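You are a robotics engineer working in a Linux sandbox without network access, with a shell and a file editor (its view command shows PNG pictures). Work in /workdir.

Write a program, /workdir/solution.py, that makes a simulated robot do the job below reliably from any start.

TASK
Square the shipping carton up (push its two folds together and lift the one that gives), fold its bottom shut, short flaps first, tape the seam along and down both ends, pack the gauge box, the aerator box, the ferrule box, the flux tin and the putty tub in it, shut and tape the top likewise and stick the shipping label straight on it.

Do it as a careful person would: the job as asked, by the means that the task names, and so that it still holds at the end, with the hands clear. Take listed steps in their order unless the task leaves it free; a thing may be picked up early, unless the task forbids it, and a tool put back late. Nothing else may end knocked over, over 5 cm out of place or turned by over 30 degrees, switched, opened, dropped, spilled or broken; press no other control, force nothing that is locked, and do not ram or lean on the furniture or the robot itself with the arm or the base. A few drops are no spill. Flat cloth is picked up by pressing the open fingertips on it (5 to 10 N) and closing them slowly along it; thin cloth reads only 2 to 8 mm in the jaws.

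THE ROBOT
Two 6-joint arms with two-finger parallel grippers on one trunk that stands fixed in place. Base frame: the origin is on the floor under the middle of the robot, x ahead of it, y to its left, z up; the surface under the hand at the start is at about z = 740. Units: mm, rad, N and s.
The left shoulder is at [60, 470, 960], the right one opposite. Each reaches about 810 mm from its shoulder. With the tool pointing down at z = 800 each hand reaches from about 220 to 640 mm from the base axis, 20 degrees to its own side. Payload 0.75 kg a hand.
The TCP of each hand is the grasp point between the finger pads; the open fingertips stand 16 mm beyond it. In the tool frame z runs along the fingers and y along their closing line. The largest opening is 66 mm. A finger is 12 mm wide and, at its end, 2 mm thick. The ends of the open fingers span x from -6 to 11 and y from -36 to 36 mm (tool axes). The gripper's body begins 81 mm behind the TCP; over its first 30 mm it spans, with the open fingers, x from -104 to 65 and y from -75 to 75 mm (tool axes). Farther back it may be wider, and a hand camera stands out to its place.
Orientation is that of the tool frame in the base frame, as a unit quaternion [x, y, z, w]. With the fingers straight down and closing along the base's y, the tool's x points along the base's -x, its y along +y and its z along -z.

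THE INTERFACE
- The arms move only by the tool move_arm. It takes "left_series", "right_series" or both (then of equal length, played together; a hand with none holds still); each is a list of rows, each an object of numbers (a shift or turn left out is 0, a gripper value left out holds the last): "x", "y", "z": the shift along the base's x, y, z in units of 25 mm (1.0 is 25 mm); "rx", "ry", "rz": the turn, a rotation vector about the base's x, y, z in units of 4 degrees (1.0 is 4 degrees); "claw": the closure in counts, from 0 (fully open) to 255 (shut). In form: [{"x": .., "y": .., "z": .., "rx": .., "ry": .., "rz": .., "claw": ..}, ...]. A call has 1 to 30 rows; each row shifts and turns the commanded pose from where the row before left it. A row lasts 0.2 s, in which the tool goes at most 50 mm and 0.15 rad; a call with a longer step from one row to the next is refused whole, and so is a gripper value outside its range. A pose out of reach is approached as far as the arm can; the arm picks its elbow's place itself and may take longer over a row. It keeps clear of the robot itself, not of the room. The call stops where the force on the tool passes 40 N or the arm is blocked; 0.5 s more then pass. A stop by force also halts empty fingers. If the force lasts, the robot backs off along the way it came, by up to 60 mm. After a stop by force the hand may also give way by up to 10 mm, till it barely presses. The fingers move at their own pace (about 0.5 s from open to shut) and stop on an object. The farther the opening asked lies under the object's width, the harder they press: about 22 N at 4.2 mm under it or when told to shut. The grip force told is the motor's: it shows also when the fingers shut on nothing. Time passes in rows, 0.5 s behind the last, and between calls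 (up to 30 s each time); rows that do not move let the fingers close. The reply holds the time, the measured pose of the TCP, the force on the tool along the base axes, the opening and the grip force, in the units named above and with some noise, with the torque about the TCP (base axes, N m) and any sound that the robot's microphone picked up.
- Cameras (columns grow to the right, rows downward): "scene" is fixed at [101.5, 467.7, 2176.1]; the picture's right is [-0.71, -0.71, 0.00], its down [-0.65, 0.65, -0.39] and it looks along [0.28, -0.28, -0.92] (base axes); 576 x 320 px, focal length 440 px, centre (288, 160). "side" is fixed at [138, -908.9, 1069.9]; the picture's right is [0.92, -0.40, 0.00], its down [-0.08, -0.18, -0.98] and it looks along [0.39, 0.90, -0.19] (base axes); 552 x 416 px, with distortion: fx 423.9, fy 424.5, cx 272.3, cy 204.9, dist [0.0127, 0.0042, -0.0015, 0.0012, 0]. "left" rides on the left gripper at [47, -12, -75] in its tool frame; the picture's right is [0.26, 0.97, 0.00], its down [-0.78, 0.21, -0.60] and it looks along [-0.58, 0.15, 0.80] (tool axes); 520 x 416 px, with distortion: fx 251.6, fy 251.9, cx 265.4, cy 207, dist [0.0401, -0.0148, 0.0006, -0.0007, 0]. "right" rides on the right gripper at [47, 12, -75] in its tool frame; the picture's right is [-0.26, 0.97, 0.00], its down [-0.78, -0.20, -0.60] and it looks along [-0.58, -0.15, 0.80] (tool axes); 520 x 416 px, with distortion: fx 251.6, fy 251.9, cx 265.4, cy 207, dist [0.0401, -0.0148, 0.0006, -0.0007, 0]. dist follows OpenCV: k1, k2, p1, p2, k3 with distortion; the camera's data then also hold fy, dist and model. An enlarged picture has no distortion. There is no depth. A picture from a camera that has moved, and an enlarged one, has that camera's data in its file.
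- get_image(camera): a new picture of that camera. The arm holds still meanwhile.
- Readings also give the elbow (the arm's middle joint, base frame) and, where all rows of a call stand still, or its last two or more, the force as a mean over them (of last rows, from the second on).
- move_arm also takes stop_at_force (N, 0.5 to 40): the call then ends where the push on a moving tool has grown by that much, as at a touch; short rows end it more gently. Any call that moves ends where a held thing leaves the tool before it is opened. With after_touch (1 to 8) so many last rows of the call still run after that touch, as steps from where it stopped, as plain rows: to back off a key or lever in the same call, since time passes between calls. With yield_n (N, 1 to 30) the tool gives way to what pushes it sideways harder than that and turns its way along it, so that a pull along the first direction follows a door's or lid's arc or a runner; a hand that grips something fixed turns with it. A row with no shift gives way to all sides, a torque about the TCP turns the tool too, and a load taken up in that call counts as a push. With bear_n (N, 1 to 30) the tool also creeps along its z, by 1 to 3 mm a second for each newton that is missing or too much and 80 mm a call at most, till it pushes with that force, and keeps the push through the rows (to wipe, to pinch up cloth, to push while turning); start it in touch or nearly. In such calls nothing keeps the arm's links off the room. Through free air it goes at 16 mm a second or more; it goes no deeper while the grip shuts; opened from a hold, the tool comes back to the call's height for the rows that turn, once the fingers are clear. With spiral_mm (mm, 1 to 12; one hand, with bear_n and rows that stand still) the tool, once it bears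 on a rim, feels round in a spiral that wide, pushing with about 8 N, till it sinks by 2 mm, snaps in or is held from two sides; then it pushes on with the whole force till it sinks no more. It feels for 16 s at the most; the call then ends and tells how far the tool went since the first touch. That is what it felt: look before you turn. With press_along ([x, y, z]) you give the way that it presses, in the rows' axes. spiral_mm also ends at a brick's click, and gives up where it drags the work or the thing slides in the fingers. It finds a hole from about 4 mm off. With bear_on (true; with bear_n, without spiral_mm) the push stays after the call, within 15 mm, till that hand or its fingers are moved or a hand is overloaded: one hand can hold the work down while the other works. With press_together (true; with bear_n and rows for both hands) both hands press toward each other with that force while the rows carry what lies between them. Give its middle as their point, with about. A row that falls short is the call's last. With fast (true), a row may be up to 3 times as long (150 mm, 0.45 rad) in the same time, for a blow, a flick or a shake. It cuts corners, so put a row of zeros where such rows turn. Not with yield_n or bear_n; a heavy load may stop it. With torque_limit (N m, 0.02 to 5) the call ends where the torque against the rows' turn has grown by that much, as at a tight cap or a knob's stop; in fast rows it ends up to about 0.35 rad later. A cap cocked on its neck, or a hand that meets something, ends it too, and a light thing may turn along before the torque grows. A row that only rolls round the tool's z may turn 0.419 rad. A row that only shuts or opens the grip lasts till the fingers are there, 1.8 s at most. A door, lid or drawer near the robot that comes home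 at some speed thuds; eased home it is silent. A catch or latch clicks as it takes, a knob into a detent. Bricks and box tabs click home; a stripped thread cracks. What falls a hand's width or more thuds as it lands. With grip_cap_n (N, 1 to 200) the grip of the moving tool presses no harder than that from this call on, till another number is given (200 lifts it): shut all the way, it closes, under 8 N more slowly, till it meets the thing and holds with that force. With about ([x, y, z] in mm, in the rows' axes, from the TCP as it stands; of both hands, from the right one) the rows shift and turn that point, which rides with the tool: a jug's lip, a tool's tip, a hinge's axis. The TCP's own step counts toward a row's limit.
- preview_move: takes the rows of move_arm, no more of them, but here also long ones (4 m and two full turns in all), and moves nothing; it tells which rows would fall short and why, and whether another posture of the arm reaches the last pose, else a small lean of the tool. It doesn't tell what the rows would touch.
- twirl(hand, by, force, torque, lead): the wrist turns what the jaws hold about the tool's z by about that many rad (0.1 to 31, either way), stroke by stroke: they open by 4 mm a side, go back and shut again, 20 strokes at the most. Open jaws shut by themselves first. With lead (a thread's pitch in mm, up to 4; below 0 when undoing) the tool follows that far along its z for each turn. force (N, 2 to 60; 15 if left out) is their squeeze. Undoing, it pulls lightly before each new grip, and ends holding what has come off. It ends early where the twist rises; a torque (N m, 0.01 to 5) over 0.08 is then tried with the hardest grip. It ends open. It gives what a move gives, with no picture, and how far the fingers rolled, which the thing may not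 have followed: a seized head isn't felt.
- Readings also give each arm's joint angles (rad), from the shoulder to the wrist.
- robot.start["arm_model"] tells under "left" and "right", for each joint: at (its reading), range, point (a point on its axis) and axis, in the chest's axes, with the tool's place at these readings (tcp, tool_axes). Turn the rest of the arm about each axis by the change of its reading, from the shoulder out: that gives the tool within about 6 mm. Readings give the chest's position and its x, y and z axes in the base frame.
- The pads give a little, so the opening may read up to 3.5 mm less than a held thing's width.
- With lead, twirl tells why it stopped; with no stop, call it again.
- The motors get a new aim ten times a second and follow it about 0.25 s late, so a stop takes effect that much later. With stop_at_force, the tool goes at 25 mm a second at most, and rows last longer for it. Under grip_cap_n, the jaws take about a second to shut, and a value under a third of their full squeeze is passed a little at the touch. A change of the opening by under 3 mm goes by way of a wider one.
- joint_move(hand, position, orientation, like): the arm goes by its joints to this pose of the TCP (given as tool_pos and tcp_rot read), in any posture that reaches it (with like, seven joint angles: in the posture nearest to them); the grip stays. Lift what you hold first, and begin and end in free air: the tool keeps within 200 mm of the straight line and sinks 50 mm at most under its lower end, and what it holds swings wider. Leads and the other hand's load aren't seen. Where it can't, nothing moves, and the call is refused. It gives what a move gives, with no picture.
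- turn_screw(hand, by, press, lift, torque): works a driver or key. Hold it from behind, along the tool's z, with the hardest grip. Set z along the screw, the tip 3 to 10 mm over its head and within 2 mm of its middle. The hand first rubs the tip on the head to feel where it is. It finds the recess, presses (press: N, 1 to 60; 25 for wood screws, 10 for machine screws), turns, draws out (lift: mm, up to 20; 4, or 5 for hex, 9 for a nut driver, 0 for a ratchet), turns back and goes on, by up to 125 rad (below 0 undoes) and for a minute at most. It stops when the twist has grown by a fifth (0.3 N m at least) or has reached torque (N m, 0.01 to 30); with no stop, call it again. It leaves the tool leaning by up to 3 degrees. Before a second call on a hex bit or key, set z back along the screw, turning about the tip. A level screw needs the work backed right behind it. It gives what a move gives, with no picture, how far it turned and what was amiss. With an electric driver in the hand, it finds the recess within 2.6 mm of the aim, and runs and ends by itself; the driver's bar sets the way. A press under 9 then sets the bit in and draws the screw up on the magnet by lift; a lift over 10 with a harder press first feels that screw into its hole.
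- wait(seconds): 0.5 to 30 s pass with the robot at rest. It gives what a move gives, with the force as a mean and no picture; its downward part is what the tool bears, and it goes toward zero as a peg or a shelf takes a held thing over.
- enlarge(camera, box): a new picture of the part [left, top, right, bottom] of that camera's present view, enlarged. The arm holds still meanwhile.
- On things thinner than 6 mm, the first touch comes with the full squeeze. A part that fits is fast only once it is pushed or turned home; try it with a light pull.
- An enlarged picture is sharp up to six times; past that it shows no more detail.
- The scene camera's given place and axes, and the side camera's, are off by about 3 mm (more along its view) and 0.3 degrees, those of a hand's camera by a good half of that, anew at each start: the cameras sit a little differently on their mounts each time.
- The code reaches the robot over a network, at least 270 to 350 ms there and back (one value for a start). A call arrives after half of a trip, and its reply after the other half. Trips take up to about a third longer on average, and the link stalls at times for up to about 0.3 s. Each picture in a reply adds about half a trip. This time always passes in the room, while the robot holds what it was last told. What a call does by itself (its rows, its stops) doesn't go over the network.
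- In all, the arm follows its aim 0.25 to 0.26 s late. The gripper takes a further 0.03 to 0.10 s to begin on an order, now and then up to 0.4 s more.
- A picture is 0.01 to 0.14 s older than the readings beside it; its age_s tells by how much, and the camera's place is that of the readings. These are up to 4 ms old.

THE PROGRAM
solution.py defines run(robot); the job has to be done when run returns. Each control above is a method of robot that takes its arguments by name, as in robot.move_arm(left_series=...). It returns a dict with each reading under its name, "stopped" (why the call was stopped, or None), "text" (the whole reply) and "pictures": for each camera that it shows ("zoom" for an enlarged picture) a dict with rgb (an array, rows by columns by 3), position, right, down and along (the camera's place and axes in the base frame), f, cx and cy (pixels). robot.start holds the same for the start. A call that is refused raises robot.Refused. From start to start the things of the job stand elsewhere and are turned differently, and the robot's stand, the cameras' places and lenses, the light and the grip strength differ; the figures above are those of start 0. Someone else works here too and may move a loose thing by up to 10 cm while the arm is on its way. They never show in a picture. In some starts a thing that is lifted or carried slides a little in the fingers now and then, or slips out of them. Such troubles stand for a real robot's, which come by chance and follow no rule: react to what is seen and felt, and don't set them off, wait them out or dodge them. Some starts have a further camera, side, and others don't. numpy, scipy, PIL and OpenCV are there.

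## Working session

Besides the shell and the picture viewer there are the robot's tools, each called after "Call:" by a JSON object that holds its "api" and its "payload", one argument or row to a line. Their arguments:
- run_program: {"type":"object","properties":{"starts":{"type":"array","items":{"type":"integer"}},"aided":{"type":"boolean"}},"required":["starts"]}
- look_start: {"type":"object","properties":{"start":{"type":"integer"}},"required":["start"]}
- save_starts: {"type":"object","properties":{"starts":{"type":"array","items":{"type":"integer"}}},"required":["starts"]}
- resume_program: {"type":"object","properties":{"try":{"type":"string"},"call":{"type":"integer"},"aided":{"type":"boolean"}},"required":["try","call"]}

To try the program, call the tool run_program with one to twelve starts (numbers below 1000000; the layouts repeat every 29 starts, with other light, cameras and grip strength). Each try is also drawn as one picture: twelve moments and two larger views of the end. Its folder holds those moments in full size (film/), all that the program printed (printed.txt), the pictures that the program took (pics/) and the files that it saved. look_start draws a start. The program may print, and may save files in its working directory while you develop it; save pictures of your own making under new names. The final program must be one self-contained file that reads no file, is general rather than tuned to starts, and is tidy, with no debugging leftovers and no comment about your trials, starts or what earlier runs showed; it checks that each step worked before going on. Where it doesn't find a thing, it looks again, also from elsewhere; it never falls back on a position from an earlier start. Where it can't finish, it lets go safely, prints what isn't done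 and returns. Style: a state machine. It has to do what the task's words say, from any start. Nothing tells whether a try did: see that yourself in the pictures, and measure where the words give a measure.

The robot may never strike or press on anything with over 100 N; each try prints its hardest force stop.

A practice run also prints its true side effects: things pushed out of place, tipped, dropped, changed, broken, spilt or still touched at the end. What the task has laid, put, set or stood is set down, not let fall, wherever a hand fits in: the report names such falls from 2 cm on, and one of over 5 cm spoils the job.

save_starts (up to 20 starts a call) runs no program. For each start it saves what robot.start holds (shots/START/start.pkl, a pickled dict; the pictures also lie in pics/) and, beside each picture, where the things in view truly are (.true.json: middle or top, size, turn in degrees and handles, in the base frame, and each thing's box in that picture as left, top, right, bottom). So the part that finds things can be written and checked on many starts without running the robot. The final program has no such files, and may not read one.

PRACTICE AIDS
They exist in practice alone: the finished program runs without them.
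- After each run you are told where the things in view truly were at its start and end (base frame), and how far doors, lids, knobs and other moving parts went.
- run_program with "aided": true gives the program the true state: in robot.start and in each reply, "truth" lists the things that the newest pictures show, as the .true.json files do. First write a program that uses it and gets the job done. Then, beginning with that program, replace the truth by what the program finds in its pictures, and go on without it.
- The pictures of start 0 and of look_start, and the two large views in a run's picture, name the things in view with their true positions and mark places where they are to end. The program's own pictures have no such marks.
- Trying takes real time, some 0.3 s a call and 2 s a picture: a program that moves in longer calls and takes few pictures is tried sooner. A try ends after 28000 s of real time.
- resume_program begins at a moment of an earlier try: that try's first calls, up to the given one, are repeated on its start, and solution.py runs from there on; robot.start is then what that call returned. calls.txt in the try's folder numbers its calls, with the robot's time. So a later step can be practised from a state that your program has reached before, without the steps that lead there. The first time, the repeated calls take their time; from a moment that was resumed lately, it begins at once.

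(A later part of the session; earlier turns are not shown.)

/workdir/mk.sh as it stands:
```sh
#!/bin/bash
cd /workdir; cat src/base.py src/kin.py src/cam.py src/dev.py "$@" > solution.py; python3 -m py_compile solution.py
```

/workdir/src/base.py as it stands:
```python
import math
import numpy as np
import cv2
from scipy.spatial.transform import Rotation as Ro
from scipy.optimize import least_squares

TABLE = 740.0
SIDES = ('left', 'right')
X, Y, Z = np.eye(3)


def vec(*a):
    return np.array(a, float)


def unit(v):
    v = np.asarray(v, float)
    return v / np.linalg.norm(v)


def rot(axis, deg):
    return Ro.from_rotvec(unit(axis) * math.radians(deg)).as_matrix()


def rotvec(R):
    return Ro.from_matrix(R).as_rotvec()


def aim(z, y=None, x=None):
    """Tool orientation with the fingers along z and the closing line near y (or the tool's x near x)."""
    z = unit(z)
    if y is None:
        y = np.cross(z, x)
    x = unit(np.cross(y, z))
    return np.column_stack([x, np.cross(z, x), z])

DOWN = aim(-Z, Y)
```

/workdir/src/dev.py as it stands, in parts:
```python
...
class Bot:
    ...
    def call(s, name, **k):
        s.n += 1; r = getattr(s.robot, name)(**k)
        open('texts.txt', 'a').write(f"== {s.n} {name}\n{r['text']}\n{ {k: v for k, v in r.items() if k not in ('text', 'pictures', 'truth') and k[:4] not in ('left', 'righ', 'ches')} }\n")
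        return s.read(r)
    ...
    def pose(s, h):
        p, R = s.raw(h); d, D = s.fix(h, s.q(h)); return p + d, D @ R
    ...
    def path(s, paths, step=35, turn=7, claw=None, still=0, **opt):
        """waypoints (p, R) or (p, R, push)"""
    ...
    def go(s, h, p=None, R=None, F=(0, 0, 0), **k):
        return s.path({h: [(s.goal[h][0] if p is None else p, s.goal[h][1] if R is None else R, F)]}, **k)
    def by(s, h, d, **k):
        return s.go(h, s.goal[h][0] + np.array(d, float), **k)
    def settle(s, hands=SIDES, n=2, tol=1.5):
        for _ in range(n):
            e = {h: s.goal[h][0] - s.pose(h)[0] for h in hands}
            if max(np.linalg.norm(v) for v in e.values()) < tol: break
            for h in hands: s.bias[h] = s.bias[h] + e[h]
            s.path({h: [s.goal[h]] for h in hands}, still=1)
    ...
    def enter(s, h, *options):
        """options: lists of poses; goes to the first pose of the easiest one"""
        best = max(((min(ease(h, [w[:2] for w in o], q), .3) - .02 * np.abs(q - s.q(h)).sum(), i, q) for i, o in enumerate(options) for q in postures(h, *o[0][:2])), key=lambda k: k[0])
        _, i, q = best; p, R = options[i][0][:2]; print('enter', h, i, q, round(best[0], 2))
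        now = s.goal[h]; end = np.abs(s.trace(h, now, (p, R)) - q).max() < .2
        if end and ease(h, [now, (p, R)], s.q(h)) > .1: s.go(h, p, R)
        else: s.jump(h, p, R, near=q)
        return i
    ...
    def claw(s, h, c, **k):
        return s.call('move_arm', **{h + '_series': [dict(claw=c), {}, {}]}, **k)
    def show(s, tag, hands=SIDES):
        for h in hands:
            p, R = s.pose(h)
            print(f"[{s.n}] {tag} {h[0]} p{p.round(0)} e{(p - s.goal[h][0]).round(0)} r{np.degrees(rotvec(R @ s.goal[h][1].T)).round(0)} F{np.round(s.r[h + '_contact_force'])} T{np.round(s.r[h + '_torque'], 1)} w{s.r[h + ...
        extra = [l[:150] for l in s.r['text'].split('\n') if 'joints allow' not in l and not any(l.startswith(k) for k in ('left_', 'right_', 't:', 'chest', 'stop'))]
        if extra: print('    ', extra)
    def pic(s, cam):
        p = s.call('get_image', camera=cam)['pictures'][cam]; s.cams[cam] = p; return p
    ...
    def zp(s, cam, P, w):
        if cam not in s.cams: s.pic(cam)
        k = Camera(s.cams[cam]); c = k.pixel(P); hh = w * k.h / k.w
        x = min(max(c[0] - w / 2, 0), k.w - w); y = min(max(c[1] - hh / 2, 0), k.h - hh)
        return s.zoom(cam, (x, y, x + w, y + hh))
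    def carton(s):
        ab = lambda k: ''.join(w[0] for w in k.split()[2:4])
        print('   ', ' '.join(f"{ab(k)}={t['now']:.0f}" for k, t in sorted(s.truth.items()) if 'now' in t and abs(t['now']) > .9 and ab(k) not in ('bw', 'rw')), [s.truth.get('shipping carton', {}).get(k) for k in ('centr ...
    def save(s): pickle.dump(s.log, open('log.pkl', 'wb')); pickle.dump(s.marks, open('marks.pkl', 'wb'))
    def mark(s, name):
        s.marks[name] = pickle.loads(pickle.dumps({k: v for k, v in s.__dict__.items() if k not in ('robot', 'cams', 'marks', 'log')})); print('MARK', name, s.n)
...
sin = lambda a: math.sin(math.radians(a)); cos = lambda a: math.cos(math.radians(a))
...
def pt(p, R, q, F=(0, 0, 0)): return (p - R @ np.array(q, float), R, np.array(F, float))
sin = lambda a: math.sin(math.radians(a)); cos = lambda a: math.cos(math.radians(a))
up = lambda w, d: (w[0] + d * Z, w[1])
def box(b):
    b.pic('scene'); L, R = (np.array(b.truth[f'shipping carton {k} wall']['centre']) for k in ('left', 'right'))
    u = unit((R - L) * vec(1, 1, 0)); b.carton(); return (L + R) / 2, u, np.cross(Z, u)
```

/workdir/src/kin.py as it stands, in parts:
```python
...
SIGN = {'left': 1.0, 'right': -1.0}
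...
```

View /workdir/m.png

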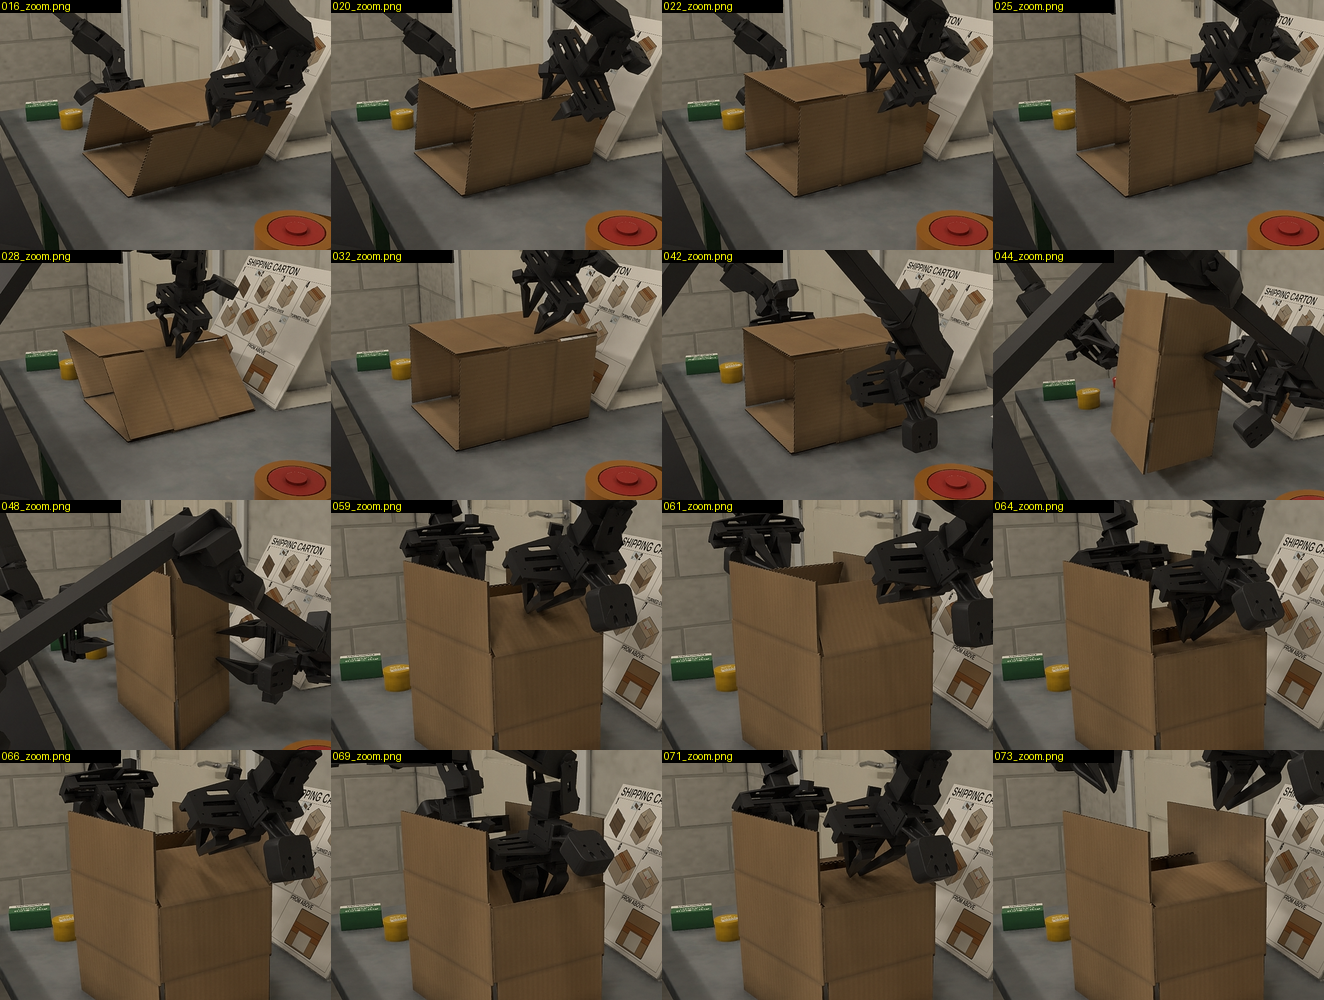

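```bash
cd /workdir; grep -E "^(38|58) " runs/013_start15/calls.txt; cat > exp/e9.py <<'E'
def short2(b):
    C, u, v = box(b); H = C[2] + 47; look = lambda: (b.pic('scene'), b.carton())
    def at(h, a, r=62, back=0):
        sg = SIGN[h]; i = sg * u; el = np.interp(a, [0, 60, 100, 150], [35, 45, 60, 82]); R = aim(i * cos(el) - Z * sin(el), x=-(i * sin(el) + Z * cos(el)))
        return pt(vec(C[0], C[1], H) - 118 * i + r * (Z * cos(a) + i * sin(a)) + 4 * (Z * sin(a) - i * cos(a)) - back * R[:, 2], R, (4, 0, 16))
    for h in SIDES: b.enter(h, [at(h, 0, back=50), at(h, 0), at(h, 90), at(h, 150)])
    b.path({h: [at(h, 0, back=20)] for h in SIDES}, claw={h: 200 for h in SIDES}); b.settle()
    sweep = lambda A: b.path({h: [at(h, t) for t in A] for h in SIDES}, step=20, still=1)
    sweep([0, 25, 50, 75, 100, 100, 75, 50, 25]); print('quick'); look()
    sweep([50, 75, 100]); look(); b.call('wait', seconds=30); sweep([75, 50, 25]); print('30 s'); look()
    for i in range(3): sweep([50, 75, 100, 75, 50, 25])
    print('3 more'); look(); b.call('wait', seconds=30); look()
    b.path({h: [at(h, 25, back=120)] for h in SIDES})
def longs(b, top=93):
    C, u, v = box(b); H = C[2] + 50.7; look = lambda: (b.zp('side', C + 50 * Z, 220), b.carton()); O = vec(C[0], C[1], H)
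    def at(h, a, r=60, out=0, back=0):
        sg = SIGN[h]; i = sg * v; R = aim(sg * u * cos(45) - Z * sin(45), x=-(sg * u * sin(45) + Z * cos(45)))
        return pt(O - 83 * i + r * (Z * cos(a) + i * sin(a)) + (5 + out + 8 * max(0, cos(a)) ** 4) * (Z * sin(a) - i * cos(a)) - back * R[:, 2], R, (5, 0, 16))
    for h in SIDES: b.enter(h, [up(at(h, 0, out=15), 60), at(h, 0), at(h, 90)])
    b.path({h: [at(h, 0, out=10)] for h in SIDES}, claw={h: 255 for h in SIDES}); b.settle(); look()
    for A in ((0, 15, 30), (45, 60), (75, top)):
        b.path({h: [at(h, t) for t in A] for h in SIDES}, step=8, still=1); b.show(f'long{A[-1]}'); look()
    b.path({h: [at(h, 70), at(h, 45), at(h, 35), up(at(h, 35), 60)] for h in SIDES}, step=12); look(); b.mark('long')
def hold(b):
    C, u, v = box(b); H = C[2] + 54.2; O = vec(C[0], C[1], H); R = aim(u * cos(45) - Z * sin(45), x=-(u * sin(45) + Z * cos(45)))
    b.by('right', 60 * Z - 60 * Y)
    at = lambda z, F=0: pt(O - 55 * u + z * Z, R, (11, 0, 16), -F * Z)
    b.go('left', *at(90), claw={'left': 0}); b.settle(['left']); b.go('left', *at(0, 4), step=8, still=1); b.show('hold', ['left']); b.zp('side', C + 50 * Z, 220); b.carton(); b.mark('hold')
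def take_gun(b):
    h = 'right'; g = vec(cos(10), sin(10), 0); R = aim(-Z * sin(52) + g * cos(52), x=-g); b.enter(h, [(vec(400, -500, 960), R), (vec(400, -500, 770), R)]); b.pic('scene')
    H = np.array(b.truth['red tape gun']['handles'][0]); P = H + 40 * g - 2 * Z
    b.go(h, P - R[:, 2] * 30 + 50 * Z, R, claw={h: 0}); b.settle([h]); b.go(h, P, step=10); b.settle([h]); b.claw(h, 255); b.show('shut', [h])
    b.by(h, (0, 0, 200), step=15, still=3); b.pic('scene'); t = b.truth['red tape gun']
    p1, R1 = b.pose(h); G = rot(Z, t['yaw']) @ rot(Y, t['tilt']); b.point[h] = R1.T @ (np.array(t['centre']) + G @ vec(141.5, -50.5, 0) - p1); b.mem['Gt'] = R1.T @ G; print(b.point[h]); b.mark('gun')
def gunpose(b, c, t, phi, F=(0, 0, 0)):
    w = np.cross(Z, t); gu = rot(w, -phi) @ -Z; R = np.column_stack([gu, np.cross(w, gu), w]) @ b.mem['Gt'].T
    return (c - R @ b.point['right'], R, np.array(F, float))
def tape(b):
    h = 'right'; C, u, v = box(b); O = vec(C[0], C[1], C[2] + 54.2); t = -u
    P = lambda s, z, phi, F=(0, 0, 0): gunpose(b, O + s * t + z * Z, t, phi, F)
    def look(s, w=170):
        b.show('', [h]); b.zp('side', O + s * t, w); b.carton(); print('   ', {k: (v if 'gun' not in k else (v['centre'], v['yaw'], v['tilt'])) for k, v in b.truth.items() if 'tape' in k})
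    b.enter(h, [P(-190, 0, -30), P(-150, -50, -30), P(-134, 12, -30), P(-30, 12, -30)])
    b.go(h, *P(-155, -50, -30)); b.settle([h]); look(-130)
    b.go(h, *P(-134, -50, -30, 3 * t), step=4, still=3); look(-130)
    b.go(h, *P(-134, -5, -30, 3 * t), step=4, still=1); look(-130)
    b.path({h: [P(-131, 8, -30, 2 * t - 2 * Z), P(-122, 12, -30, -4 * Z), P(-60, 12, -30, -4 * Z)]}, step=4, still=1); look(-100)
    b.go(h, *P(-20, 12, -30, -4 * Z), step=4, still=1); look(-60); b.mark('half')
    b.go(h, *P(-10, 50, -30), step=4, still=1); look(-60); b.zp('scene', O, 150)
def run(robot):
    global RESUME
    RESUME = ('013_start15', 'upright' if robot.start['t'] < 100 else 'short')
    b = Bot(robot)
    try:
        if RESUME[1] == 'upright': short2(b); longs(b)
        else: longs(b); hold(b); take_gun(b); tape(b)
    finally: b.save()
E
./mk.sh exp/sq.py exp/e9.py
```

```text
38 82.1 s move_arm
58 118.4 s enlarge
```

Call:
{"api": "resume_program", "payload": {
  "try": "013_start15",
  "call": 38,
  "aided": true
}}

```text
start 15: the program crashed; ended at 181 s after 22 calls; force stops 0; side effects: none; picture: runs/014_start15/film.png
truly, at the start (base frame, mm): shipping carton middle [488.0, -7.0, 742.0], turned -87.0 degrees; gauge box middle [335.0, 358.0, 758.0], turned 168.0 degrees; shipping carton inside top [443.0, -10.0, 828.0], turned -87.0 degrees; aerator box middle [601.0, 275.0, 755.0], turned -17.0 degrees; ferrule box middle [498.0, 234.0, 754.0], turned 122.0 degrees; flux tin middle [503.0, 367.0, 752.0], turned -37.0 degrees; putty tub middle [379.0, 246.0, 759.0], turned 8.0 degrees; shipping label middle [698.0, -391.0, 815.0], turned -83.0 degrees; shipping carton front bottom flap middle [394.0, -12.0, 742.0], turned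 to 0.0 degrees (shut 90.0, open 0.0); shipping carton left bottom flap middle [396.0, 23.0, 749.0], turned to 0.0 degrees (shut 90.0, open 0.0); shipping carton back bottom flap middle [402.0, -182.0, 752.0], turned to 0.0 degrees (shut 90.0, open 0.0); shipping carton left wall middle [486.0, 28.0, 749.0], turned to 2.0 degrees (shut 90.0, open 0.0); shipping carton right bottom flap middle [408.0, -217.0, 745.0], turned to -0.0 degrees (shut 90.0, open 0.0); shipping carton back wall middle [496.0, -177.0, 752.0], turned to 178.0 degrees (shut 90.0, open 0.0); shipping carton right wall middle [498.0, -212.0, 745.0], turned to 2.0 degrees (shut 90.0, open 0.0); shipping carton left top flap middle [576.0, 32.0, 749.0], turned to 0.0 degrees (shut 90.0, open 0.0)
truly, at the end (base frame, mm): shipping carton middle [510.0, 56.0, 758.0], turned -94.0 degrees; gauge box middle [335.0, 358.0, 758.0], turned 168.0 degrees; shipping carton inside top [464.0, 47.0, 844.0], turned -94.0 degrees; aerator box middle [601.0, 275.0, 755.0], turned -17.0 degrees; ferrule box middle [508.0, 178.0, 754.0], turned 118.0 degrees; flux tin middle [503.0, 367.0, 752.0], turned -37.0 degrees; putty tub middle [379.0, 246.0, 759.0], turned 8.0 degrees; shipping label middle [698.0, -391.0, 815.0], turned -83.0 degrees; shipping carton back bottom flap middle [404.0, -107.0, 778.0], turned to -0.0 degrees (shut 90.0, open 0.0); shipping carton left bottom flap middle [422.0, 97.0, 787.0], turned to 0.1 degrees (shut 90.0, open 0.0); shipping carton front bottom flap middle [416.0, 63.0, 759.0], turned to 0.3 degrees (shut 90.0, open 0.0); shipping carton back wall middle [498.0, -113.0, 778.0], turned to 166.6 degrees (shut 90.0, open 0.0); shipping carton left wall middle [512.0, 90.0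, 787.0], turned to 13.4 degrees (shut 90.0, open 0.0); shipping carton right bottom flap middle [406.0, -141.0, 750.0], turned to 0.2 degrees (shut 90.0, open 0.0); shipping carton right wall middle [496.0, -147.0, 750.0], turned to 13.4 degrees (shut 90.0, open 0.0); shipping carton back top flap middle [592.0, -120.0, 778.0], turned to 0.1 degrees (shut 90.0, open 0.0)
truly, parts that move: shipping carton front bottom flap turns from 90 (shut) to 0 (open) degrees: 0 at the start, 0 to 0.3 on the way, 0.3 at the end; shipping carton left bottom flap turns from 90 (shut) to 0 (open) degrees: 0 at the start, 0 to 0.1 on the way, 0.1 at the end; shipping carton back bottom flap turns from 90 (shut) to 0 (open) degrees: 0 at the start, 0 to 0 on the way, -0 at the end; shipping carton left wall turns from 90 (shut) to 0 (open) degrees: 2 at the start, 2 to 60.7 on the way, 13.4 at the end; shipping carton right bottom flap turns from 90 (shut) to 0 (open) degrees: -0 at the start, -0 to 0.2 on the way, 0.2 at the end; shipping carton back wall turns from 90 (shut) to 0 (open) degrees: 178 at the start, 119.3 to 178 on the way, 166.6 at the end; shipping carton right wall turns from 90 (shut) to 0 (open) degrees: 2 at the start, 2 to 60.7 on the way, 13.4 at the end; shipping carton left top flap turns from 90 (shut) to 0 (open) degrees: 0 at the start, 0 to 0.1 on the way, 0.1 at the end
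    lw=97 [[510.0, 56.0, 758.0], -94.0, 8]
enter left 0 [ 0.8   0.11  2.07  1.51  0.23 -1.68] -0.03
enter right 0 [ 0.18  0.85  0.84  0.92  1.75 -1.85] 0.19
quick
    lw=13 [[510.0, 56.0, 758.0], -94.0, 8]
    lw=13 [[510.0, 56.0, 758.0], -94.0, 8]
30 s
    lw=13 [[510.0, 56.0, 758.0], -94.0, 8]
3 more
    lw=13 [[510.0, 56.0, 758.0], -94.0, 8]
    lw=13 [[510.0, 56.0, 758.0], -94.0, 8]
UNREACH right [ 549.89 -248.3  1025.09] [ 0.17  0.86  0.63  0.92  1.88 -1.74]
    lw=13 [[510.0, 56.0, 758.0], -94.0, 8]
enter left 0 [ 0.78  0.52  1.38  0.8   0.84 -1.28] 0.25
Traceback (most recent call last):
  File "solution.py", line 441, in run
    if RESUME[1] == 'upright': short2(b); longs(b)
                                          ~~~~~^^^
  File "solution.py", line 405, in longs
    for h in SIDES: b.enter(h, [up(at(h, 0, out=15), 60), at(h, 0), at(h, 90)])
                    ~~~~~~~^^^^^^^^^^^^^^^^^^^^^^^^^^^^^^^^^^^^^^^^^^^^^^^^^^^^
  File "solution.py", line 273, in enter
    best = max(((min(ease(h, [w[:2] for w in o], q), .3) - .02 * np.abs(q - s.q(h)).sum(), i, q) for i, o in enumerate(options) for q in postures(h, *o[0][:2])), key=lambda k: k[0])
ValueError: max() iterable argument is empty
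```

Call:
{"api": "resume_program", "payload": {
  "try": "013_start15",
  "call": 58,
  "aided": true
}}

```text
start 15: the program crashed; ended at 120 s after 2 calls; force stops 0; side effects: none; picture: runs/015_start15/film.png
truly, at the start (base frame, mm): shipping carton middle [488.0, -7.0, 742.0], turned -87.0 degrees; gauge box middle [335.0, 358.0, 758.0], turned 168.0 degrees; shipping carton inside top [443.0, -10.0, 828.0], turned -87.0 degrees; aerator box middle [601.0, 275.0, 755.0], turned -17.0 degrees; ferrule box middle [498.0, 234.0, 754.0], turned 122.0 degrees; flux tin middle [503.0, 367.0, 752.0], turned -37.0 degrees; putty tub middle [379.0, 246.0, 759.0], turned 8.0 degrees; shipping label middle [698.0, -391.0, 815.0], turned -83.0 degrees; shipping carton front bottom flap middle [394.0, -12.0, 742.0], turned to 0.0 degrees (shut 90.0, open 0.0); shipping carton left bottom flap middle [396.0, 23.0, 749.0], turned to 0.0 degrees (shut 90.0, open 0.0); shipping carton back bottom flap middle [402.0, -182.0, 752.0], turned to 0.0 degrees (shut 90.0, open 0.0); shipping carton left wall middle [486.0, 28.0, 749.0], turned to 2.0 degrees (shut 90.0, open 0.0); shipping carton right bottom flap middle [408.0, -217.0, 745.0], turned to -0.0 degrees (shut 90.0, open 0.0); shipping carton back wall middle [496.0, -177.0, 752.0], turned to 178.0 degrees (shut 90.0, open 0.0); shipping carton right wall middle [498.0, -212.0, 745.0], turned to 2.0 degrees (shut 90.0, open 0.0); shipping carton left top flap middle [576.0, 32.0, 749.0], turned to 0.0 degrees (shut 90.0, open 0.0)
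truly, at the end (base frame, mm): shipping carton middle [510.0, 56.0, 758.0], turned -94.0 degrees; gauge box middle [335.0, 358.0, 758.0], turned 168.0 degrees; shipping carton inside top [464.0, 47.0, 844.0], turned -94.0 degrees; aerator box middle [601.0, 275.0, 755.0], turned -17.0 degrees; ferrule box middle [508.0, 178.0, 754.0], turned 118.0 degrees; flux tin middle [503.0, 367.0, 752.0], turned -37.0 degrees; putty tub middle [379.0, 246.0, 759.0], turned 8.0 degrees; shipping label middle [698.0, -391.0, 815.0], turned -83.0 degrees; shipping carton left bottom flap middle [422.0, 97.0, 787.0], turned to 0.1 degrees (shut 90.0, open 0.0); shipping carton back bottom flap middle [404.0, -107.0, 778.0], turned to -0.0 degrees (shut 90.0, open 0.0); shipping carton front bottom flap middle [416.0, 63.0, 759.0], turned to 0.3 degrees (shut 90.0, open 0.0); shipping carton left wall middle [512.0, 90.0, 787.0], turned to 13.4 degrees (shut 90.0, open 0.0); shipping carton back wall middle [498.0, -113.0, 778.0], turned to 166.6 degrees (shut 90.0, open 0.0); shipping carton right bottom flap middle [406.0, -141.0, 750.0], turned to 0.2 degrees (shut 90.0, open 0.0); shipping carton right wall middle [496.0, -147.0, 750.0], turned to 13.4 degrees (shut 90.0, open 0.0); shipping carton left top flap middle [602.0, 84.0, 787.0], turned to 0.1 degrees (shut 90.0, open 0.0)
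truly, parts that move: shipping carton front bottom flap turns from 90 (shut) to 0 (open) degrees: 0 at the start, 0 to 0.3 on the way, 0.3 at the end; shipping carton left bottom flap turns from 90 (shut) to 0 (open) degrees: 0 at the start, 0 to 0.1 on the way, 0.1 at the end; shipping carton back bottom flap turns from 90 (shut) to 0 (open) degrees: 0 at the start, 0 to 0 on the way, -0 at the end; shipping carton left wall turns from 90 (shut) to 0 (open) degrees: 2 at the start, 2 to 13.4 on the way, 13.4 at the end; shipping carton right bottom flap turns from 90 (shut) to 0 (open) degrees: -0 at the start, -0 to 0.2 on the way, 0.2 at the end; shipping carton back wall turns from 90 (shut) to 0 (open) degrees: 178 at the start, 166.6 to 178 on the way, 166.6 at the end; shipping carton right wall turns from 90 (shut) to 0 (open) degrees: 2 at the start, 2 to 13.4 on the way, 13.4 at the end; shipping carton left top flap turns from 90 (shut) to 0 (open) degrees: 0 at the start, 0 to 0.1 on the way, 0.1 at the end
    lw=13 [[510.0, 56.0, 758.0], -94.0, 8]
enter left 0 [ 0.78  0.52  1.38  0.8   0.84 -1.28] 0.21
Traceback (most recent call last):
  File "solution.py", line 442, in run
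    else: longs(b); hold(b); take_gun(b); tape(b)
          ~~~~~^^^
  File "solution.py", line 405, in longs
    for h in SIDES: b.enter(h, [up(at(h, 0, out=15), 60), at(h, 0), at(h, 90)])
                    ~~~~~~~^^^^^^^^^^^^^^^^^^^^^^^^^^^^^^^^^^^^^^^^^^^^^^^^^^^^
  File "solution.py", line 273, in enter
    best = max(((min(ease(h, [w[:2] for w in o], q), .3) - .02 * np.abs(q - s.q(h)).sum(), i, q) for i, o in enumerate(options) for q in postures(h, *o[0][:2])), key=lambda k: k[0])
ValueError: max() iterable argument is empty
```

```bash
cd /workdir; ls; wc -l src/*.py exp/*.py
```

```text
__pycache__
cal.pkl
exp
last.sh
m.png
m0.png
m1.png
m2.png
mk.sh
mont.py
pics
runs
shots
solution.py
src
start0
t1.py
t2.py
t3.py
t4.py
t5.py
t6.py
t7.py
t_look.py
tl.py
   37 src/base.py
   43 src/cam.py
  161 src/dev.py
   83 src/kin.py
   33 exp/e1.py
   11 exp/e2.py
   29 exp/e3.py
   38 exp/e4.py
   63 exp/e5.py
   92 exp/e6.py
   59 exp/e7.py
    5 exp/e8.py
   57 exp/e9.py
   62 exp/sq.py
  773 total
```

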